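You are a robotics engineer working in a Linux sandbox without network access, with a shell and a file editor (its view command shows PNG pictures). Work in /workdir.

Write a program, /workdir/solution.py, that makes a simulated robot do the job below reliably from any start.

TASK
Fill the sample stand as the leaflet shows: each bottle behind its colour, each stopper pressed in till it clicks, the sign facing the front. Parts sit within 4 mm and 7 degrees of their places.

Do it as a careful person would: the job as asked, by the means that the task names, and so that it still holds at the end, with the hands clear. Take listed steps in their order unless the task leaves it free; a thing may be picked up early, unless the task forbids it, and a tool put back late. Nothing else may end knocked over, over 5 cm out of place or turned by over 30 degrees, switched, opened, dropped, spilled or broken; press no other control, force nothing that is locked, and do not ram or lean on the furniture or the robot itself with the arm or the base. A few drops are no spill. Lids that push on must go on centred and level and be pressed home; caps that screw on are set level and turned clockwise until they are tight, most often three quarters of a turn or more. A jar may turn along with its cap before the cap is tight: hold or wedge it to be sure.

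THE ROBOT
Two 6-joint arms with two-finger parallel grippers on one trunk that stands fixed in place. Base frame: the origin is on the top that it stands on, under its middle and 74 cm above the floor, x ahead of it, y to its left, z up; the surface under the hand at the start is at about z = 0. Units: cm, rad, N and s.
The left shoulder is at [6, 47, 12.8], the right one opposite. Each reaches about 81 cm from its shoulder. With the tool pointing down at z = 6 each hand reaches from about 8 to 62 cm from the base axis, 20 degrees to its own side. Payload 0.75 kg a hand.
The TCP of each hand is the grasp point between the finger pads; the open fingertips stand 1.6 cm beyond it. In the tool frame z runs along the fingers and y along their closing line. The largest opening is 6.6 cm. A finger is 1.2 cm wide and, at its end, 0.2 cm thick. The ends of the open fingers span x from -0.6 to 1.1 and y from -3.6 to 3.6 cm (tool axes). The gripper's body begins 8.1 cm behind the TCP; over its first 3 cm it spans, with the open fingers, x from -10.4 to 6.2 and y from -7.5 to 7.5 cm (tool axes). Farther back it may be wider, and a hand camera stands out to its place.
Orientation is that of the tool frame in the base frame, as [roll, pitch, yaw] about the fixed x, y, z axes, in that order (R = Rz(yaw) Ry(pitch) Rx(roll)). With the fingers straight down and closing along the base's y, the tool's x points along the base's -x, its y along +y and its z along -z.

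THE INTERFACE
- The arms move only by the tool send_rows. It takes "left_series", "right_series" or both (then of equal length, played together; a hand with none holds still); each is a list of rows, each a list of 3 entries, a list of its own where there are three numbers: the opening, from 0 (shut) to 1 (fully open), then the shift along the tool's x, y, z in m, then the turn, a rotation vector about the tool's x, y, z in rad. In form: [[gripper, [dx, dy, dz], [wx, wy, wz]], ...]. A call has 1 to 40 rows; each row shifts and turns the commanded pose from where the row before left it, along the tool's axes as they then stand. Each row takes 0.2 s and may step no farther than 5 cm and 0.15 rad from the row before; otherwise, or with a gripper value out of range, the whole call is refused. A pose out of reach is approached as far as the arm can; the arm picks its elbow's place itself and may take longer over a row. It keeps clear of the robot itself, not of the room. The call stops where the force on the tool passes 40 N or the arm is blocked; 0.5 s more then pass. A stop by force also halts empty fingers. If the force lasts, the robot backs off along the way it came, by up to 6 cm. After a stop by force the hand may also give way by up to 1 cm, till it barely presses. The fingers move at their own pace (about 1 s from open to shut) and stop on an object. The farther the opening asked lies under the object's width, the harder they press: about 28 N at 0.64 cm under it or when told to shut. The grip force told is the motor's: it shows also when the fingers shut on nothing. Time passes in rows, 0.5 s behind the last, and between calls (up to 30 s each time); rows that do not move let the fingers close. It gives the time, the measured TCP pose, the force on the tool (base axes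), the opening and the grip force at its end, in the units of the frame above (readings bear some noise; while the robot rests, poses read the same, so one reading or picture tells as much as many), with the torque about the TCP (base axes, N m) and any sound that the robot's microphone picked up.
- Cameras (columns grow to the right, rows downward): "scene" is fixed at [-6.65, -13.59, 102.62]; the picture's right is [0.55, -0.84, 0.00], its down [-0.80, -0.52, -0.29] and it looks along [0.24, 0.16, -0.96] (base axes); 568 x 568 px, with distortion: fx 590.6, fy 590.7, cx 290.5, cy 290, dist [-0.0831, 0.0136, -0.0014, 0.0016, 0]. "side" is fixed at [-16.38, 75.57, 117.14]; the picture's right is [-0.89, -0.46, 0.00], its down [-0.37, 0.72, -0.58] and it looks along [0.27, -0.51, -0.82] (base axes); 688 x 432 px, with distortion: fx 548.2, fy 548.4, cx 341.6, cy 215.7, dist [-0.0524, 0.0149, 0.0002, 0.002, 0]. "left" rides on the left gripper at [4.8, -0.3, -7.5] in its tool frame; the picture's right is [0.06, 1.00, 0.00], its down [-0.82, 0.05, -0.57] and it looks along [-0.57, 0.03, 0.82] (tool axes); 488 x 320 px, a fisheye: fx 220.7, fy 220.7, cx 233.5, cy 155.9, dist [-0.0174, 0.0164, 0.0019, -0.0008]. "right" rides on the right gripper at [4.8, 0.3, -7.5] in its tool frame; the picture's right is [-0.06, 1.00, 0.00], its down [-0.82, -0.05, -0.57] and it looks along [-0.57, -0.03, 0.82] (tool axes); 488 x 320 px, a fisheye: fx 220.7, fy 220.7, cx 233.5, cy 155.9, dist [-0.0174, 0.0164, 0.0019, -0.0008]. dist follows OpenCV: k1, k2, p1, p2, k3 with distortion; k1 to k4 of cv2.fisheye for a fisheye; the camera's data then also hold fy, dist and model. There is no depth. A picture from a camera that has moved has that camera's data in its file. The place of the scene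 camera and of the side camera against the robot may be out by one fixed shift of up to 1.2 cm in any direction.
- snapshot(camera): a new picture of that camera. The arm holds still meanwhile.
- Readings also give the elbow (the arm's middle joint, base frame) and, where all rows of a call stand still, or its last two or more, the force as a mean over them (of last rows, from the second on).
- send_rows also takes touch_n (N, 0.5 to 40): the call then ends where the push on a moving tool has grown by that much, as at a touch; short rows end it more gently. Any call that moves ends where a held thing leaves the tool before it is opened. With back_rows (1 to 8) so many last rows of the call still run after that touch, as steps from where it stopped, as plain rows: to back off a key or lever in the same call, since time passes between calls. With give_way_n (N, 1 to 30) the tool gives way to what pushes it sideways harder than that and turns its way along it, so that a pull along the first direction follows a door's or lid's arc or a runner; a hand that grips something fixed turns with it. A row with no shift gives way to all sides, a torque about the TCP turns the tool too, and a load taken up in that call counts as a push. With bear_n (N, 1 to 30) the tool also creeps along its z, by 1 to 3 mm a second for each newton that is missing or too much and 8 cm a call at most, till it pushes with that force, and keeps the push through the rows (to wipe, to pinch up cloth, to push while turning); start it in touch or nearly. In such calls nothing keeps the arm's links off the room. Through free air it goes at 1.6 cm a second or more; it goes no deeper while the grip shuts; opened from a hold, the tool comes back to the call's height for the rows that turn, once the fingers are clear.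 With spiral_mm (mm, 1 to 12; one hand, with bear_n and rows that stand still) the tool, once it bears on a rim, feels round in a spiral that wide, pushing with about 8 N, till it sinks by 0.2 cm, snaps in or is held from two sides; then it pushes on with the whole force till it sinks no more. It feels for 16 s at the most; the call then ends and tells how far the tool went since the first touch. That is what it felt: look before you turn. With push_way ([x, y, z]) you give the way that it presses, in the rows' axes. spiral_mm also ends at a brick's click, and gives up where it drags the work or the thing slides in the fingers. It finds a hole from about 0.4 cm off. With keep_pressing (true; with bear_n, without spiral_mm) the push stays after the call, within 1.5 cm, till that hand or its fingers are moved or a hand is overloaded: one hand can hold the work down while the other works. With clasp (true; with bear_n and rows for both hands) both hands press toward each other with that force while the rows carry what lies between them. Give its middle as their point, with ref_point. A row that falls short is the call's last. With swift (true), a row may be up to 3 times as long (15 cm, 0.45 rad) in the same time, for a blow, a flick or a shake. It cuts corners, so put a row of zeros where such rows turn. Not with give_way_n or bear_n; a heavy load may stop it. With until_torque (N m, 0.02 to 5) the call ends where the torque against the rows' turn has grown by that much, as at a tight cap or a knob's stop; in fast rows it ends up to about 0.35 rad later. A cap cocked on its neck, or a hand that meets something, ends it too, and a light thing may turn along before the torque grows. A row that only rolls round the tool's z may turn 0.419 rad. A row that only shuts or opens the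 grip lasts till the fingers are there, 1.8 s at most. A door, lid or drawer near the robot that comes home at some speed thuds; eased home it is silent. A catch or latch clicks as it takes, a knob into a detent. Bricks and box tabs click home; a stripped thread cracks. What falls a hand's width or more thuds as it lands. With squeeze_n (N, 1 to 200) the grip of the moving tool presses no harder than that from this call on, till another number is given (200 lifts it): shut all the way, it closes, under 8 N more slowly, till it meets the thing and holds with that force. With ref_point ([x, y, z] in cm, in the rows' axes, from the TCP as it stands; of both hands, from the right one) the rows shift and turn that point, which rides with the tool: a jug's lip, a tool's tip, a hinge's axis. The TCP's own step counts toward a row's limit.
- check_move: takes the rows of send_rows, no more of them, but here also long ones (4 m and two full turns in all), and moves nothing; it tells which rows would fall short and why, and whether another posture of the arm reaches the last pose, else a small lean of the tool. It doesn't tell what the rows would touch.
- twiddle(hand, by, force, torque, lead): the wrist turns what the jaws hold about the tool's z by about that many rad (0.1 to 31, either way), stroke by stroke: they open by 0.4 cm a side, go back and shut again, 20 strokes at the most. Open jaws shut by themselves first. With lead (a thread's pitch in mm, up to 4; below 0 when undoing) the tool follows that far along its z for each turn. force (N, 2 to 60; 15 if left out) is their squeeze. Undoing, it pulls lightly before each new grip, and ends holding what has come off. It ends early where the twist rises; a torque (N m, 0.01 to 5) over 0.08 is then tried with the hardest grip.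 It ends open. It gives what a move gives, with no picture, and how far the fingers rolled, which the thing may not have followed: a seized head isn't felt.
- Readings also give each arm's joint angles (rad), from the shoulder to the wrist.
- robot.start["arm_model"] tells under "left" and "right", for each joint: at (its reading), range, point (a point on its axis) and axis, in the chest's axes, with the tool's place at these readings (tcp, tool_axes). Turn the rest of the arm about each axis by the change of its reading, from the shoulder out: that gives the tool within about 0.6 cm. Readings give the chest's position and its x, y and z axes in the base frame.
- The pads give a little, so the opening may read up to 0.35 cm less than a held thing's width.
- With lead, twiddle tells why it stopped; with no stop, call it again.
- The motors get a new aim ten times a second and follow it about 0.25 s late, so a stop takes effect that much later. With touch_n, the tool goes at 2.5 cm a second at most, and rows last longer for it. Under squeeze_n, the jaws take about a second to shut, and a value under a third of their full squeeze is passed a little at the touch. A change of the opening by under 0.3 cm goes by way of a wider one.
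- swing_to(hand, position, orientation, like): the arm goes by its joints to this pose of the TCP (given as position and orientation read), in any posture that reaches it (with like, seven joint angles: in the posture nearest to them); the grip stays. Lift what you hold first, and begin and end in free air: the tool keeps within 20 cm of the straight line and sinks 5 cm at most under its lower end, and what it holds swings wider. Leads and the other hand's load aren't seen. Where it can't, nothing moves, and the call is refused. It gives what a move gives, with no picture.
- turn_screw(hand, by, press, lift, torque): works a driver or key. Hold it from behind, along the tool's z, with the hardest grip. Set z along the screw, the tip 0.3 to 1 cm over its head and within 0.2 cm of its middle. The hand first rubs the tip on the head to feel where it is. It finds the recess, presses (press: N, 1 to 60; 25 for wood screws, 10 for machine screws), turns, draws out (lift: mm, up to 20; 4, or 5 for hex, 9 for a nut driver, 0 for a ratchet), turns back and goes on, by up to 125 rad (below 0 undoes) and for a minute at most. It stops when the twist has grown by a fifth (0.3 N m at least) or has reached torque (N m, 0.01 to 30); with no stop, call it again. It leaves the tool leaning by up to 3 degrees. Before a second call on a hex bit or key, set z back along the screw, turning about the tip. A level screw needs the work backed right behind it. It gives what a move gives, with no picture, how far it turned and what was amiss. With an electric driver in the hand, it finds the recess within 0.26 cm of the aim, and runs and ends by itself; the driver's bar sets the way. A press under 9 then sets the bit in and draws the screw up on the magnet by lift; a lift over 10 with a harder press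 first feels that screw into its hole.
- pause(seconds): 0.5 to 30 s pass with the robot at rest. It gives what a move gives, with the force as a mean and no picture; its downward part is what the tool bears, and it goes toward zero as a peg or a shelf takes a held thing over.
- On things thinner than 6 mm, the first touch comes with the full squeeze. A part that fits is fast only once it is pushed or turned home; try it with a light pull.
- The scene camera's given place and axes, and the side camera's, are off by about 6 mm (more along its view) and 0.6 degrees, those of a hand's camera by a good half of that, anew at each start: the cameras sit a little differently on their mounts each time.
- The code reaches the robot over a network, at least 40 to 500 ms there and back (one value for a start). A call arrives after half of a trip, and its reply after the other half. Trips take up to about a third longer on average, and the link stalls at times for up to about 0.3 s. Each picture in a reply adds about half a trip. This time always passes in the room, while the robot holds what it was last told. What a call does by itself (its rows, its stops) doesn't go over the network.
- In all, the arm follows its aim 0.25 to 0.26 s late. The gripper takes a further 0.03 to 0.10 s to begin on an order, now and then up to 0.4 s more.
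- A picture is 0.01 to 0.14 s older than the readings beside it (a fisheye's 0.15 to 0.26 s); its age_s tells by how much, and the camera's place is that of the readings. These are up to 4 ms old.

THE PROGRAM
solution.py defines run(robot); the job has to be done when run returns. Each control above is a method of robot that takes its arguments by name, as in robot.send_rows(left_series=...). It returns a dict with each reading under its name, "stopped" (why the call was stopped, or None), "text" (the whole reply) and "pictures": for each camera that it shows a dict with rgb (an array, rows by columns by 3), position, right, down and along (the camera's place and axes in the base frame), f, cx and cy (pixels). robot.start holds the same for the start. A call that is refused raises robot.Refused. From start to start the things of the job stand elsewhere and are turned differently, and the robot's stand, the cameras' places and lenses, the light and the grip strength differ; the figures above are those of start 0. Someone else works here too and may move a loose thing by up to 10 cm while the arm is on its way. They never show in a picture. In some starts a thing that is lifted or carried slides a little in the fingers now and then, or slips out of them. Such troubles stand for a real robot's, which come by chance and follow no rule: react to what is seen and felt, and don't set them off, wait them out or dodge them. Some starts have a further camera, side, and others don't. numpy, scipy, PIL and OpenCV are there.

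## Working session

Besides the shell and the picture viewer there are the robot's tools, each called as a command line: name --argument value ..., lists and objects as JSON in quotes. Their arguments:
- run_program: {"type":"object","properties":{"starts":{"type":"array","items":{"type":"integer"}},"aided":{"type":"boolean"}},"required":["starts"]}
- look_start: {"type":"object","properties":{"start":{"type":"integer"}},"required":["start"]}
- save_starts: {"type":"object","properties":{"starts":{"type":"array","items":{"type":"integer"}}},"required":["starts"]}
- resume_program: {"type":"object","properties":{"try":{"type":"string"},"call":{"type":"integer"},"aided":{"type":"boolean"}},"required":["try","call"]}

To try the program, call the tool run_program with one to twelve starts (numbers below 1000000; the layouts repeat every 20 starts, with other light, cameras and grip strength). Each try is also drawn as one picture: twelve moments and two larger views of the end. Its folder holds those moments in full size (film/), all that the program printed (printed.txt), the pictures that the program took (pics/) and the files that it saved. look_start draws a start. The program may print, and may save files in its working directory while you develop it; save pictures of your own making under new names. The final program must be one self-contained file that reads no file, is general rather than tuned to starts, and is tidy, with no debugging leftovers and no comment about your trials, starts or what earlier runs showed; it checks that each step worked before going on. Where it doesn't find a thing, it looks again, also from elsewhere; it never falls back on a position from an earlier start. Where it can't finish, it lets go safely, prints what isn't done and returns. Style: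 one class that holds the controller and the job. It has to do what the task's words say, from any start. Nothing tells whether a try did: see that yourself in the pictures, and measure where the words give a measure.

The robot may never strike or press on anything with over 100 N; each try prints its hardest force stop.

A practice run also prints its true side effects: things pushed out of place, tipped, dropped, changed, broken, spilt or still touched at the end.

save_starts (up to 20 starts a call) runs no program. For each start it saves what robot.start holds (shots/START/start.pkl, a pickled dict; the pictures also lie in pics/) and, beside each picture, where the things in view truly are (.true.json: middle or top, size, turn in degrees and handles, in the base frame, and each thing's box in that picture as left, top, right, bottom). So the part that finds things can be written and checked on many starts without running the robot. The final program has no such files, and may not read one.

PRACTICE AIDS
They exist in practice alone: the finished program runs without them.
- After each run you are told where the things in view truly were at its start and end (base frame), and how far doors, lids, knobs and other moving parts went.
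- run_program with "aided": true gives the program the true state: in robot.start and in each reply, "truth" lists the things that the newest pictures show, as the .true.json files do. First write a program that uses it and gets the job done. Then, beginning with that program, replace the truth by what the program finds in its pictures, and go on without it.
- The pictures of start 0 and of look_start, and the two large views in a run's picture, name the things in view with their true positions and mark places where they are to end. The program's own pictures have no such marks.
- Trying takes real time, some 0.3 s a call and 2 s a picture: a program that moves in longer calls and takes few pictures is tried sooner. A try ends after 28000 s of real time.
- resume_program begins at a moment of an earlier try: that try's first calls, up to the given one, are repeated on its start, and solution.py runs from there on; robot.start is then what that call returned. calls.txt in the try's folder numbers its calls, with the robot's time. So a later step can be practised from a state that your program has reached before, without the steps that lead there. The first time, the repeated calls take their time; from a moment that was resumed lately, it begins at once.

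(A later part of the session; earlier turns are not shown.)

View /workdir/v/a.png

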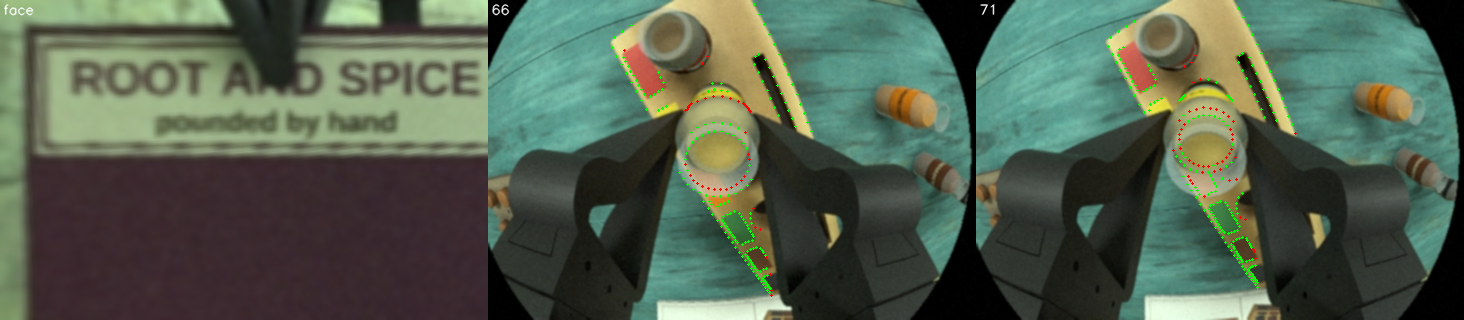

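```bash
cd /workdir && ls && wc -l src/*.py && cat src/a_geom.py src/b_cam.py src/c_models.py
```

```text
__pycache__
dev
old
pics
runs
shots
solution.py
src
start0
v
  267 src/a_geom.py
  174 src/b_cam.py
  226 src/c_models.py
  332 src/d_see.py
  203 src/e_move.py
  108 src/f_plan.py
  309 src/g_job.py
 1619 total
"""Fill the sample stand: six bottles, six stoppers and the sign, in the leaflet's order.

Lengths are in cm and angles in rad; poses are 4 x 4 matrices in the base frame.
The arms read some degrees off, so one Kalman filter learns their joint offsets and
the camera mounts together with the poses of all things, from edges in the pictures.
A part that no single hand can take all the way is passed on: bottles and stoppers
by way of a free spot on the table, the sign from hand to hand.
"""
from itertools import islice

import cv2
import numpy as np
from scipy.spatial.transform import Rotation

HANDS = ('left', 'right')
OTHER = {'left': 'right', 'right': 'left'}
SIDE = {'left': 1, 'right': -1}
X, Y, Z = np.eye(3)
inv = np.linalg.inv
norm = np.linalg.norm


# ------------------------------------------------------------------ poses

def turn(vector):
    return cv2.Rodrigues(np.asarray(vector, float))[0]


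def frame(place=(0, 0, 0), axes=np.eye(3)):
    pose = np.eye(4)
    pose[:3, :3], pose[:3, 3] = axes, place
    return pose


def twist(x):
    return frame(x[:3], turn(x[3:]))


def untwist(pose):
    return np.r_[pose[:3, 3], Rotation.from_matrix(pose[:3, :3]).as_rotvec()]


def adjoint(pose):
    axes = pose[:3, :3]
    return np.block([[axes, np.cross(pose[:3, 3], axes.T).T], [np.zeros((3, 3)), axes]])


def flat(x, y, yaw=0.0, z=0.0):
    return frame((x, y, z), turn(yaw * Z))


def raised(pose, height):
    return frame(height * Z) @ pose


def apply(pose, points):
    """Points moved by one pose, or by each of a stack of poses."""
    shift = pose[:, None, :3, 3] if pose.ndim == 3 else pose[:3, 3]
    return np.asarray(points) @ np.swapaxes(pose[..., :3, :3], -1, -2) + shift


def unit(vectors):
    return vectors / (norm(vectors, axis=-1, keepdims=True) + 1e-12)


def wrap(angle):
    return (angle + np.pi) % (2 * np.pi) - np.pi


def heading(vector):
    return np.arctan2(vector[1], vector[0])


def yaw_of(pose):
    return np.arctan2(-pose[0, 1], pose[1, 1])


def tilt_of(pose):
    return np.arccos(np.clip(pose[2, 2], -1, 1))


def circle(count):
    return np.arange(count) * 2 * np.pi / count


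def ring(count):
    return np.c_[np.cos(circle(count)), np.sin(circle(count)), np.zeros(count)]


def grid(*axes):
    return np.stack(np.meshgrid(*axes, indexing='ij'), -1).reshape(-1, len(axes)).astype(float)


def line(start, end, step=2.0, angle=0.12):
    shift = end[:3, 3] - start[:3, 3]
    change = untwist(inv(start) @ end)[3:]
    count = int(max(norm(shift) / step, norm(change) / angle)) + 1
    return [frame(start[:3, 3] + share * shift, start[:3, :3] @ turn(share * change))
            for share in np.arange(1, count + 1) / count]


# ------------------------------------------------------------------ solids

def block(half, low, high, pose=np.eye(4), radius=0.0):
    """An upright box whose upright edges are rounded by the radius."""
    return pose @ frame((low + high) / 2 * Z), np.array([*half, (high - low) / 2]), radius


def post(radius, low, high, pose=np.eye(4)):
    return block((radius, radius), low, high, pose, radius)


def rod(start, end, radius):
    along = unit(end - start)
    across = unit(np.cross(along, (0.01, 0.02, 1)))
    return post(radius, -2, norm(end - start) + 2, frame(start, np.c_[across, np.cross(along, across), along]))


def moved(pose, solids):
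    return [(pose @ place, half, radius) for place, half, radius in solids]


def skin(solids):
    """Points over the surface of the solids."""
    parts = []
    for pose, half, radius in solids:
        if radius:
            points = np.vstack([radius * ring(10) + z * Z for z in np.linspace(-half[2], half[2], 4)])
        else:
            points = grid(*[np.linspace(-size, size, int(size) + 2) for size in half])
        parts.append(apply(pose, points))
    return np.vstack(parts)


def distance(points, solids, limit=6.0):
    """Signed distance of each point from the nearest solid, up to the limit."""
    nearest = np.full(points.shape[:-1], limit)
    low, high = points.reshape(-1, 3).min(0), points.reshape(-1, 3).max(0)
    for pose, half, radius in solids:
        extent = abs(pose[:3, :3]) @ half + limit
        if np.any(pose[:3, 3] + extent < low) or np.any(pose[:3, 3] - extent > high):
            continue
        x, y, z = np.moveaxis(abs((points - pose[:3, 3]) @ pose[:3, :3]) - half + (radius, radius, 0), -1, 0)
        side = np.hypot(np.maximum(x, 0), np.maximum(y, 0)) + np.minimum(np.maximum(x, y), 0) - radius
        outside = np.hypot(np.maximum(side, 0), np.maximum(z, 0))
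        nearest = np.minimum(nearest, outside + np.minimum(np.maximum(side, z), 0))
    return nearest


def blocked(eye, points, solids):
    """Which of the points a solid hides from the eye."""
    hidden = np.zeros(len(points), bool)
    end = 1 - 0.25 / norm(points - eye, axis=1)
    for pose, half, radius in solids:
        if radius:
            pose = pose @ flat(0, 0, heading((eye - pose[:3, 3]) @ pose[:3, :3]))
        start, way = (eye - pose[:3, 3]) @ pose[:3, :3], (points - eye) @ pose[:3, :3] + 1e-9
        size = half + (0.1, 0.1, 0)
        a, b = (-size - start) / way, (size - start) / way
        enter, leave = np.minimum(a, b).max(1), np.maximum(a, b).min(1)
        hidden |= (enter < leave) & (enter > 0) & (enter < end)
    return hidden


# ------------------------------------------------------------------ arm and hand

UPPER_ARM, FOREARM, HAND_LENGTH, WRIST_REACH = np.array([5.955, 0, 30.0]), 30.0, 19.97, 60.1
JOINT_MIN = np.array([-2.6, -1.7, 0.42, -2.9, 0.15, -2.95])
JOINT_MAX = np.array([2.6, 1.19, 3.05, 2.9, 2.15, 2.95])
COMFORT = np.array([0.3, 0.3, 0.85, 0.4, 0.4, 0.6, 0.3, 0.15, 0.3, 0.4, 0.3, 0.6])     # margins to these limits
FULL_OPENING = 6.6
PAD = np.array([0.27, 0, 1.0])      # where the fingers press, in the tool frame
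ARM_BASE = [post(11.5, 0, 1.5), post(7.0, 1.5, 8), post(6.0, 8, 17), block((7, 5), 0, 6, frame(-13 * X))]
BASE_GUARD = [post(13.5, 0, 3), post(8.6, 0, 19)]       # the robot keeps its hands out of this
TRUNK = post(5.5, 0, 23)
GRIPPER = [block((5.1, 7.5), -12.5, -8.1, frame(1.1 * X)), block((3.8, 3.0), -14.5, -8.1, frame(-7.7 * X)),
           block((1.5, 1.5), -9, -7, frame(4.8 * X))]
# Rows of z, least and greatest x, and how far a finger's faces lie outside the opening there.
FINGER = ((1.6, -0.2, 0.8, 0, 0.45), (0.6, -0.5, 1.1, 0.1, 0.8), (-0.5, -0.9, 1.3, 0.2, 1.2),
          (-1.6, -1.3, 1.5, 0.3, 1.7), (-2.8, -1.7, 1.9, 0.4, 2.9), (-4.3, -2.2, 2.1, 0.6, 4.0),
          (-6.2, -2.8, 2.3, 0.8, 4.2))


def tool(place, yaw, lean=0.0):
    """Fingers down, the camera looking toward yaw, the fingertips leaning that way."""
    return frame(place, turn(yaw * Z) @ turn(-lean * Y) @ np.diag([-1.0, 1, -1]))


def pinch(place, yaw, lean):
    """The tool's pose with its pads at the place."""
    return tool(place, yaw, lean) @ frame(-PAD)


def viewpoint(point, yaw, reach, slant):
    """The tool's pose with the camera seeing the point clear of the fingers, at a slant from straight down."""
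    eye = point - reach * turn(yaw * Z) @ (np.sin(slant), 0, -np.cos(slant))
    return tool(eye, yaw, slant - 0.35) @ frame((-4.8, 0, 7.5))


def forward(hand, q):
    """Tool pose, elbow and wrist for six joint angles, measured from the shoulder."""
    sign = -SIDE[hand]
    axes = turn(sign * q[0] * Z) @ turn(q[1] * Y)
    elbow = axes @ UPPER_ARM
    axes = axes @ turn(q[2] * Y)
    wrist = elbow + FOREARM * axes[:, 2]
    axes = axes @ turn(sign * q[3] * Z) @ turn(q[4] * Y) @ turn(sign * q[5] * Z)
    return frame(wrist + HAND_LENGTH * axes[:, 2], axes), elbow, wrist


def backward(hand, pose):
    """Elbow-up joint angles for a tool pose measured from the shoulder."""
    sign = -SIDE[hand]
    wrist = pose[:3, 3] - HAND_LENGTH * pose[:3, 2]
    upper, crank = norm(UPPER_ARM), np.arctan2(UPPER_ARM[0], UPPER_ARM[2])
    cosine = (wrist @ wrist - upper ** 2 - FOREARM ** 2) / (2 * upper * FOREARM)
    bend = np.arccos(np.clip(cosine, -1, 1))
    waist = heading(wrist)
    lift = (np.arctan2(norm(wrist[:2]), wrist[2]) - crank
            - np.arctan2(FOREARM * np.sin(bend), upper + FOREARM * np.cos(bend)))
    rest = (turn(waist * Z) @ turn((lift + bend + crank) * Y)).T @ pose[:3, :3]
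    return np.array([sign * waist, lift, bend + crank, sign * heading(rest[:, 2]),
                     tilt_of(rest), sign * np.arctan2(rest[2, 1], -rest[2, 0])])


def within_limits(hand, pose):
    """The nearest pose, measured from the shoulder, that the arm can take."""
    wrist = apply(pose, -HAND_LENGTH * Z)
    pose = frame(-max(norm(wrist) - WRIST_REACH, 0) * unit(wrist)) @ pose
    return forward(hand, np.clip(backward(hand, pose), JOINT_MIN, JOINT_MAX))[0]


def fingers(opening):
    return [block((x, y / 2), low, high, frame(side * (opening + y) / 2 * Y))
            for side in (-1, 1) for x, y, low, high in ((1.3, 1.4, -1.6, 1.6), (2.5, 4.2, -8.1, -1.6))]


def hand_points(opening):
    """Points over the fingers and the gripper, in the tool frame, and the room that each needs."""
    points = [skin(GRIPPER), grid([-3, 3], [-3, 3], [-15, -18, -21])]
    for z, low, high, inner, outer in FINGER:
        across = opening / 2 + np.linspace(inner, outer, 3)
        points.append(grid(np.linspace(low, high, 3), np.r_[across, -across], [z]))
    points = np.vstack(points)
    return points, np.interp(points[:, 2], (-8, 0.6, 1.6), (0.8, 0.25, 0.1))


def arc(start, end, pivot):
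    """Poses from start to end that swing round the pivot and never turn the wrist through its stop."""
    def polar(pose):
        wrist = pose[:3, 3] - HAND_LENGTH * pose[:3, 2] - pivot
        return np.array([heading(wrist), norm(wrist[:2]), wrist[2], wrap(yaw_of(pose) - heading(wrist))])

    first, way = polar(start), polar(end) - polar(start)
    lean = [turn(-yaw_of(pose) * Z) @ pose[:3, :3] for pose in (start, end)]
    change = Rotation.from_matrix(lean[0].T @ lean[1]).as_rotvec()
    length = norm([way[0] * (first[1] + max(way[1], 0)), way[1], way[2]]) + HAND_LENGTH * norm(change)
    count = int(max(length / 3.0, (abs(way[0] + way[3]) + norm(change)) / 0.13)) + 1
    poses = []
    for share in np.arange(1, count + 1) / count:
        bearing, radius, z, yaw = first + share * way
        axes = turn((bearing + yaw) * Z) @ lean[0] @ turn(share * change)
        wrist = pivot + (radius * np.cos(bearing), radius * np.sin(bearing), z)
        poses.append(frame(wrist + HAND_LENGTH * axes[:, 2], axes))
    return poses


# ------------------------------------------------------------------ pictures

# Colours as they look once the picture is balanced on the table top.
RGB = {name: np.array(colour, float) for name, colour in {
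    'table': (75, 125, 112), 'wood': (165, 142, 82), 'dark': (40, 36, 28), 'paper': (166, 180, 159),
    'purple': (66, 42, 52), 'tray': (100, 97, 73), 'cork': (125, 96, 60),
    'red patch': (190, 78, 60), 'yellow patch': (217, 212, 60), 'orange patch': (215, 142, 50),
    'green patch': (74, 138, 81), 'brown patch': (118, 84, 58), 'black patch': (62, 69, 64),
    'red label': (125, 57, 46), 'yellow label': (132, 128, 28), 'orange label': (148, 90, 23),
    'green label': (51, 96, 53), 'brown label': (79, 57, 38), 'black label': (46, 53, 49),
    'red spice': (104, 107, 89), 'yellow spice': (148, 148, 95), 'orange spice': (170, 139, 87),
    'green spice': (134, 121, 91), 'brown spice': (122, 108, 91), 'black spice': (90, 97, 87)}.items()}


def camera_pose(picture):
    axes = np.c_[picture['right'], picture['down'], picture['along']]
    return frame(picture['position'], Rotation.from_matrix(axes).as_matrix())


def project(view, points):
    """Pixels of points that are given in the camera's frame."""
    a, b, depth = np.moveaxis(points, -1, 0)
    k = view['dist']
    if view['model'] == 'fisheye':
        radius = np.hypot(a, b) + 1e-9
        angle = np.arctan2(radius, depth)
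        t = np.minimum(angle, 1.5) ** 2
        scale = angle * (1 + t * (k[0] + t * (k[1] + t * (k[2] + t * k[3])))) / radius
        x, y = a * scale, b * scale
    else:
        a, b = a / np.maximum(depth, 1e-3), b / np.maximum(depth, 1e-3)
        t = np.minimum(a * a + b * b, 1.5)
        scale = 1 + t * (k[0] + t * (k[1] + t * k[4]))
        x = a * scale + 2 * k[2] * a * b + k[3] * (t + 2 * a * a)
        y = b * scale + k[2] * (t + 2 * b * b) + 2 * k[3] * a * b
    return np.stack([view['f'] * x + view['cx'], view['fy'] * y + view['cy']], -1)


def cells(view, poses, points):
    """Row and column indices of the points, placed by each pose; those outside fall on the border."""
    where = project(view, apply(inv(view['pose']) @ poses, points))
    where = np.clip(where + 0.5, 0, np.subtract(view['free'].shape[::-1], 1)).astype(int)
    return where[..., 1], where[..., 0]


def sample(image, where):
    """Bilinear samples of an image at a rows x columns x 2 array of pixels."""
    where = where.astype(np.float32)
    return cv2.remap(image, where[..., 0], where[..., 1], cv2.INTER_LINEAR)


def table_gain(rgb):
    """The gain per channel that gives the table top its usual colour, or None."""
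    rgb = cv2.blur(rgb, (5, 5))[::2, ::2].reshape(-1, 3).astype(float)
    red, green, blue = rgb.T
    teal = (green > 1.25 * red) & (blue > 1.12 * red) & (blue > 0.68 * green) & (green > 45)
    return RGB['table'] / np.median(rgb[teal], axis=0) if teal.mean() > 0.02 else None


def tint(rgb):
    """Two numbers for the hue and one, of little weight, for the brightness."""
    log = np.log(np.asarray(rgb, np.float32) + 12)
    return np.stack([log[..., 0] - log[..., 1] + 0.06, log[..., 2] - log[..., 1] + 0.1, 0.2 * log.mean(-1)], -1)


def likeness(view, colour):
    """From 0 to 1, how much each pixel looks like the named colour."""
    if colour not in view['likeness']:
        wanted = tint(RGB[colour])
        tolerance = 0.11 + 0.3 * norm(wanted[:2])
        view['likeness'][colour] = np.exp(-np.sum((view['tint'] - wanted) ** 2, -1) / tolerance ** 2)
    return view['likeness'][colour]


def rate(view, marks, poses):
    """How well the picture shows coloured marks at each pose: near 1 if all match, below 0 if none.

    marks lists (points, colour, weight); a negative weight asks for any other colour."""
    total = np.zeros(len(poses))
    for points, colour, weight in marks:
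        evidence = (likeness(view, colour) - 0.35) * (view['free'] > 0)
        total += weight * evidence[cells(view, poses, points)].mean(1)
    return total / sum(0.65 * weight if weight > 0 else -0.35 * weight for _, _, weight in marks)


def facing(poses, eye):
    """The poses, turned about their z until their x faces the eye."""
    x, y, _ = np.einsum('ni,nij->jn', eye - poses[:, :3, 3], poses[:, :3, :3])
< truncated lines 376-414 >
...iew, apply(seen, model[:, :3] + 0.01 * model[:, 6:9])) - place
    normal = unit(np.c_[along[:, 1], -along[:, 0]])
    normal *= np.where(np.sum(normal * outward, 1) < 0, -1, 1)[:, None]
    steps = np.arange(-width - 1, width + 1.01, 0.5)
    track = place[:, None] + steps[None, :, None] * normal[:, None]
    free = sample(view['free'], track) > 250
    profile = sample(view['image'], track)
    slope = profile[:, 2:] - profile[:, :-2]
    match = np.einsum('nsc,nc->ns', slope, model[:, 9:12])
    match = np.where(match > model[:, 12:13] * norm(slope, axis=2), match, 0.3 * match)
    peak = (match[:, 1:-1] >= match[:, 2:]) & (match[:, 1:-1] > match[:, :-2]) & free[:, :-4] & free[:, 4:]
    rank = peak * np.sqrt(np.maximum(match[:, 1:-1], 0)) * np.exp(-0.5 * (steps[2:-2] / width) ** 2)
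    rows, k = np.arange(len(model)), rank.argmax(1)
    a, b, c = match[rows, k], match[rows, k + 1], match[rows, k + 2]
    offset = steps[k + 2] + 0.25 * (a - c) / np.minimum(a - 2 * b + c, -1e-6)
    visible = free[:, len(steps) // 2]
    return visible, visible & peak[rows, k] & (b > 2), place + offset[:, None] * normal, normal


def fit_edges(view, seen, spread, outline, widths, start):
    """Fit a thing's pose in the camera's frame, which is expected with a covariance in its own frame.

    outline(eye) gives the edges that show from the eye; they are sought round the pose start.
    Returns how many edge points fit, their share of those in sight, the pose and its covariance."""
    prior, x = inv(spread), untwist(inv(seen) @ start)
    for width in widths:
        pose = seen @ twist(x)
        model = outline(inv(pose)[:3, 3])
        if len(model) < 8:
            return 0, 0.0, seen, spread
        visible, found, target, normal = seek_edges(view, pose, model, width)
        if found.sum() < 8:
            return 0, 0.0, seen, spread
        points, target, normal = model[found, :3], target[found], normal[found]
        for _ in range(3):
            local = apply(seen @ twist(x), points)
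            place = project(view, local)
            miss = np.sum((place - target) * normal, 1)
            slope = np.stack([np.sum((project(view, local + 1e-3 * d) - place) * normal, 1)
                              for d in seen[:3, :3].T], 1) * 1e3
            jacobian = np.c_[slope, np.cross(points @ turn(x[3:]).T, slope)]
            weight = model[found, 13] / (1 + (miss / (0.22 * width)) ** 2) / (0.25 * width ** 2)
            information = jacobian.T @ (jacobian * weight[:, None]) + prior
            x = x - np.linalg.solve(information, jacobian.T @ (weight * miss) + prior @ x)
    good = int(np.sum(abs(miss) < np.maximum(1, 0.05 * norm(slope, axis=1))))
    return good, good / visible.sum(), seen @ twist(x), inv(information)


# ------------------------------------------------------------------ the things
# Each thing's frame lies under its middle, z up; the front of the stand and the sign is toward -y.

BOTTLES = ('red', 'yellow', 'orange', 'green', 'brown', 'black')
STOPPERS = tuple(f'stopper {number}' for number in range(1, 7))
PARTS = BOTTLES + STOPPERS + ('sign',)
KIND = {**{name: name for name in ('stand', 'tray', 'leaflet', 'holder', 'sign')},
        **dict.fromkeys(BOTTLES, 'bottle'), **dict.fromkeys(STOPPERS, 'stopper')}
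ROUND = ('bottle', 'stopper')

STAND_TOP, STAND_HALF = 4.0, (16.38, 5.12)
HOLES = np.c_[5.2 * (np.arange(6) - 2.5), np.full(6, -0.6), np.zeros(6)]
HOLE_FLOOR, HOLE_RADIUS, PATCH_Y, PATCH_HALF = 1.4, 1.91, -3.85, (2.0, 0.85)
SLOT_FLOOR, SLOT_Y, SLOT_HALF = 2.05, 3.61, (10.06, 0.435)
SIGN_HALF = np.array([10.0, 0.4, 7.25])
TRAY_SEATS = grid([-5.5, 0, 5.5], [-2.8, 2.8], [0.7])
STOPPER_SEAT = 7.1                  # above the foot of its bottle
LEAFLET_FACE = frame(-9.65 * Y, turn(-0.468 * X))
SOLIDS = {
    'stand': [block((16.5, 5.2), 0, STAND_TOP)],
    'tray': [block((8.3, 5.5), 0, 1.8)],
    'holder': [block((11.6, 2.0), 0, 2.4)],
    'leaflet': [block((21.5, 3), 0, 30, LEAFLET_FACE @ frame(2.5 * Y))],
    'sign': [block(SIGN_HALF[:2], 0, 2 * SIGN_HALF[2])],
    'bottle': [post(1.7, 0, 6.7), post(1.25, 6.7, 8.2)],
    'stopper': [post(0.9, 0, 1.1), post(1.35, 1.1, 2.6)]}
CORE = {'stand': (0, 2.2, STAND_TOP), 'tray': (0, 0, 1.8), 'leaflet': (0, -4, 11), 'sign': (0, 0, 14),
        'bottle': (0, 0, 5.5), 'stopper': (0, 0, 2.3)}
RESTS = {**dict.fromkeys(('stand', 'leaflet'), [flat(0, 0, yaw) for yaw in circle(64)]),
         **dict.fromkeys(('tray', 'sign'), [flat(0, 0, yaw) for yaw in circle(48)[:24]]),
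         **dict.fromkeys(ROUND, [np.eye(4)])}
RESTS['sign'] = [raised(pose, 0.45) for pose in RESTS['sign']]
LYING = {'bottle': frame((-4, 0, 1.72), turn(np.pi / 2 * Y)), 'stopper': frame((-1.3, 0, 0.6), turn(1.03 * Y))}
FALLEN = {kind: [flat(0, 0, yaw) @ pose for yaw in circle(20)] for kind, pose in LYING.items()}
LEAST_EDGES = {'stand': 32, 'sign': 25, 'bottle': 20, 'stopper': 12}
LEAST_SHARE = {'stand': 0.5, 'sign': 0.4, 'bottle': 0.42, 'stopper': 0.5}
SURE_SHARE = 0.55                   # of the edges of a thing that is found anew
FINGER_LINES = np.array([[(0.628, 0, 1.481), (-0.112, 0, 1.488)],
                         [(-0.112, 0, 1.488), (-2.704, 0.726, -5.7)],
                         [(0.858, 0.121, 1.6), (1.697, 1.973, -2.6)]])
GLASS = np.array([0.3, 0.5, 0.8])   # the step of colour into glass
FROM_CORK, FROM_PURPLE = (-0.5, 0.5, 0.7), (-0.35, 0.9, 0.05)


def rectangle(x, y, z, half, spacing):
    """Points round a level rectangle, with their directions and outward directions."""
    points, outward = [], []
    for axis, other in ((0, 1), (1, 0)):
        count = int(2 * half[other] / spacing) + 1
        for side in (-1, 1):
            for share in (np.arange(count) + 0.5) / count * 2 - 1:
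                out = side * np.eye(3)[axis]
                points.append((x, y, z) + half[axis] * out + share * (half[other] - 0.15) * np.eye(3)[other])
                outward.append(out)
    return np.array(points), np.cross(Z, outward), np.array(outward)


def hoop(radius, z, count=32):
    """Points round a level circle, with their directions and outward directions."""
    return radius * ring(count) + z * Z, np.cross(Z, ring(count)), ring(count)


def band(radius, angles, heights):
    return np.array([(radius * np.cos(angle), radius * np.sin(angle), z) for angle in angles for z in heights])


def toward(model, eye):
    """For each edge point, the cosine between its outward direction and the way to the eye."""
    return np.sum(unit(eye - model[:, :3]) * model[:, 6:9], 1)


def belt(eye, radius, z, outward, step, **options):
    """The part in sight of an edge round a cylinder."""
    model = edges(*hoop(radius, z), step, **options)
    model = model[toward(model, eye) > 0.08]
    model[:, 6:9] = outward
    return model


def flanks(eye, radius, low, high, step, **options):
    """The two straight outlines of a cylinder."""
    spread = np.arccos(min(radius / (norm(eye[:2]) + 1e-9), 1))
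    parts = []
    for angle in (heading(eye) - spread, heading(eye) + spread):
        points = band(radius, [angle], np.arange(low, high, 0.35))
        parts.append(edges(points, Z, band(1, [angle], [0]), step, **options))
    return np.vstack(parts)[:None if spread > 0.7 else 0]


STAND_PRINT = np.vstack(
    [edges(hole + hoop(HOLE_RADIUS, STAND_TOP, 20)[0], *hoop(1, 0, 20)[1:], RGB['wood'] - RGB['dark'], weight=0.3)
     for hole in HOLES]
    + [edges(*rectangle(hole[0], PATCH_Y, STAND_TOP, PATCH_HALF, 0.5), RGB['wood'] - RGB[colour + ' patch'])
       for hole, colour in zip(HOLES, BOTTLES)]
    + [edges(*rectangle(0, SLOT_Y, STAND_TOP, SLOT_HALF, 0.7), RGB['wood'] - RGB['dark'])])
STAND_RIM = edges(*rectangle(0, 0, STAND_TOP, STAND_HALF, 0.8), RGB['table'] - RGB['wood'], weight=0.6)


def stand_outline(eye):
    return np.vstack([STAND_PRINT, STAND_RIM[toward(STAND_RIM, eye) < 0]])


def bottle_outline(eye, colour):
    label, spice = RGB[colour + ' label'], RGB[colour + ' spice']
    parts = [belt(eye, 1.722, 2.76, -Z, spice - label), belt(eye, 1.722, 5.67, Z, spice - label),
             flanks(eye, 1.722, 3.0, 5.6, RGB['table'] - label, purity=0.2),
             belt(eye, 1.71, 0.34, -Z, unit(RGB['table'] - spice) + unit(RGB['dark'] - spice), purity=0.2)]
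    if unit(eye - 8.2 * Z)[2] > 0.5:
        parts += [edges(*hoop(1.26, 8.18), -GLASS, weight=0.6), edges(*hoop(0.996, 8.18), GLASS, weight=0.6)]
    else:
        parts.append(flanks(eye, 1.26, 7.1, 8.1, -GLASS))
    return np.vstack(parts)


def stopper_outline(eye):
    parts = [flanks(eye, 1.355, 1.25, 2.4, FROM_CORK, purity=0)]
    for radius, z, side in ((1.35, 2.49, 1), (1.34, 1.065, -1)):
        rim = edges(*hoop(radius, z), FROM_CORK, purity=0)
        parts.append(rim[toward(rim, eye) * side * (eye[2] - z) < 0])
    return np.vstack(parts)


def sign_outline(eye):
    """The edges of the board that have the background beside them."""
    middle = SIGN_HALF[2] * Z
    parts = []
    for axis in range(3):
        a, b = (axis + 1) % 3, (axis + 2) % 3
        for side_a, side_b in grid([-1, 1], [-1, 1]):
            shown = [side * (eye - middle)[k] > SIGN_HALF[k] for k, side in ((a, side_a), (b, side_b))]
            if shown[0] != shown[1]:
                out_a, out_b = side_a * np.eye(3)[a], side_b * np.eye(3)[b]
                along = np.linspace(-1, 1, int(4 * SIGN_HALF[axis]) + 3) * (SIGN_HALF[axis] - 0.2)
                points = middle + SIGN_HALF * (out_a + out_b) + np.outer(along, np.eye(3)[axis])
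                parts.append(edges(points, np.eye(3)[axis], out_b if shown[0] else out_a, FROM_PURPLE, purity=0))
    return np.vstack(parts)


def finger_lines(opening, side):
    return (FINGER_LINES + opening / 2 * Y) * (1, side, 1)


def finger_outline(opening):
    parts = []
    for side in (-1, 1):
        shares = (np.linspace(0.2, 0.8, 6), np.linspace(0.05, 0.9, 22), np.linspace(0.06, 0.8, 18))
        for (a, b), share, outward in zip(finger_lines(opening, side), shares, (-side * Y, -side * Y, X)):
            parts.append(edges(a + share[:, None] * (b - a), b - a, outward, (1, 1.2, 1)))
    return np.vstack(parts)


OUTLINES = {'stand': stand_outline, 'sign': sign_outline, **dict.fromkeys(STOPPERS, stopper_outline),
            **{colour: lambda eye, colour=colour: bottle_outline(eye, colour) for colour in BOTTLES}}

# Coloured marks by which things are searched for; the x of a round thing faces the camera.
MARKS = {
    'stand': [(grid(hole[0] + np.array([-1.2, 0, 1.2]), PATCH_Y + np.array([-0.3, 0.3]), [STAND_TOP]),
               colour + ' patch', 0.5) for hole, colour in zip(HOLES, BOTTLES)]
    + [(np.vstack([grid(np.linspace(-15.6, 15.6, 13), [2.2], [STAND_TOP]),
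                   grid(np.linspace(-15.6, 15.6, 7), [-2.2, -0.6], [STAND_TOP]),
                   grid([-15, -12.5, 12.5, 15], [4.2], [STAND_TOP])]), 'wood', 3),
       (np.vstack([HOLES + STAND_TOP * Z, grid(np.linspace(-9, 9, 7), [SLOT_Y], [STAND_TOP])]), 'wood', -0.6),
       (rectangle(0, 0, 2.0, (19, 7.7), 4)[0], 'wood', -1.2)],
    'tray': [(np.vstack([grid([-7.6, -2.75, 2.75, 7.6], [-4.8, -1.5, 1.5, 4.8], [1.8]),
                         grid([-5.5, 0, 5.5], [0], [1.8])]), 'tray', 2),
             (TRAY_SEATS + 2.5 * Z, 'cork', 0.7),
             (rectangle(0, 0, 0.9, (9.6, 6.8), 3)[0], 'table', 1.5)],
    'leaflet': [(apply(LEAFLET_FACE, grid(np.linspace(-20, 20, 9), [0], [1, 5, 12, 20, 28])), 'paper', 2),
                (apply(LEAFLET_FACE, grid([-22, 22], [0], [2, 6, 10])), 'paper', -1),
                (grid(np.linspace(-20, 20, 9), [-10.6], [0]), 'table', 1)],
    'sign': [(grid(np.linspace(-9.4, 9.4, 7), [0], [3.5, 6, 8.3, 14.3]), 'purple', 3),
             (np.vstack([grid([-10.7, 10.7], [0], [4, 8, 12, 14]),
                         grid(np.linspace(-9, 9, 5), [-1.4, 1.4], [2.4])]), 'purple', -1.5),
             (grid(np.linspace(-11, 11, 6), [-1.4, 1.4], [2.4]), 'table', -1)],
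    **dict.fromkeys(STOPPERS, [(np.vstack([hoop(1.0, 2.6, 8)[0], hoop(0.4, 2.6, 4)[0]]), 'cork', 2),
                               (band(1.9, np.linspace(1.2, 5.08, 8), [2.6]), 'cork', -1.5),
                               (band(2.0, np.linspace(-0.8, 0.8, 3), [1.1]), 'cork', -0.5)]),
    **{colour: [(band(1.7, np.linspace(-0.9, 0.9, 5), [3.4, 5.0]), colour + ' label', 2),
                (np.vstack([band(1.5, np.linspace(-1.2, 1.2, 5), [6.3]), band(1.7, [-0.5, 0.5], [1.6])]),
                 colour + ' spice', 2),
                (band(2.4, [-1.5, 1.5], [1.5, 4, 6.5]), 'table', 0.8)] for colour in BOTTLES}}
PRINT_MARKS = [(grid(np.linspace(-8, 8, 9), [0], [9.8, 11.2, 12.8]), 'purple', -1)]


# ------------------------------------------------------------------ how the parts are handled

SEATS = {**{colour: ('stand', frame(hole + HOLE_FLOOR * Z)) for colour, hole in zip(BOTTLES, HOLES)},
         **{stopper: (colour, frame(STOPPER_SEAT * Z)) for stopper, colour in zip(STOPPERS, BOTTLES)},
         'sign': ('stand', frame((0, SLOT_Y, SLOT_FLOOR)))}
DEPTH = {'bottle': STAND_TOP - HOLE_FLOOR, 'stopper': 1.1, 'sign': STAND_TOP - SLOT_FLOOR}
MIDDLE = {'bottle': 4.1, 'stopper': 1.3, 'sign': SIGN_HALF[2]}
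PAD_HEIGHT = {'bottle': 4.8, 'stopper': 2.05, 'sign': 12.3}
PICK_RISE = {'bottle': 5.2, 'stopper': 2.4, 'sign': 4.0}    # from the grip up to where the fingers are clear
OPENING = {'bottle': 5.0, 'stopper': 4.4, 'sign': 3.0}
WIDTH = {'bottle': (2.9, 3.7), 'stopper': (2.2, 2.9), 'sign': (0.5, 1.0)}
CLEAR_HEIGHT = 13.0     # of a part's foot over the filled stand
SETTLE_RISE = 2.0
LEANS, LYING_LEANS = (0, 0.2, 0.35, 0.5, 0.6, -0.2, -0.4), (0, 0.3, 0.55, 0.75, 0.95, -0.3, -0.55, -0.7)
SIGN_GRIPS = [pinch((x, 0, PAD_HEIGHT['sign']), yaw, lean)
              for x, yaw, lean in grid((-8.3, -6, -4, -2, 0, 2, 4, 6, 8.3), (0, np.pi), (-0.3, 0, 0.25, 0.45, 0.65))]
MEETINGS = [flat(x, y, yaw, 14.0) for x, y, yaw in grid((20, 28), (-7, 0, 7), circle(12))]
PASSING_COST = 2.5
SLIDES = [frame(PAD + (x, 0, z), turn(pitch * Y)) @ frame(-PAD)
          for x, z, pitch in ((0, 0.7, 0), (0, 1.4, 0), (0, -0.7, 0), (0.7, 0, 0), (-0.7, 0, 0),
                              (0, 0, 0.2), (0, 0, -0.2), (0, 0, 0.4), (0, 0, -0.4))]
FEET = {**dict.fromkeys(ROUND, np.zeros((1, 3))), 'sign': grid([-7, 7], [0], [0])}
CALIBRATION_VIEWS = ((0, 30, 0.45), (0.9, 26, 0.35), (-0.9, 26, 0.35), (0, 23, 0.8), (0.5, 30, 0.7), (-0.5, 30, 0.7))
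LOOKOUTS = np.array([(42, 45, 0), (42, 18, 0), (12, 20, 0), (20, 62, 0), (25, -5, 0)])


def awkwardness(held):
    """A cost for holding a part aslant or off its middle."""
    grip = inv(held)
    return 2.5 * tilt_of(grip @ np.diag([1, -1, -1, 1])) ** 2 + 0.025 * norm(apply(grip, PAD)[:2]) ** 2


def centred(held, kind):
    """A part's pose in the tool frame once the fingers have squared and centred it."""
    if kind in ROUND:
        change = np.cross(held[:3, 2], unit(held[:3, 2] * (1, 0, 1)))
    else:
        change = np.cross(held[:3, 1], np.sign(held[1, 1]) * Y)
    held = frame(PAD, turn(change)) @ frame(-PAD) @ held
    return frame(-held[1, 3] * Y) @ held
```

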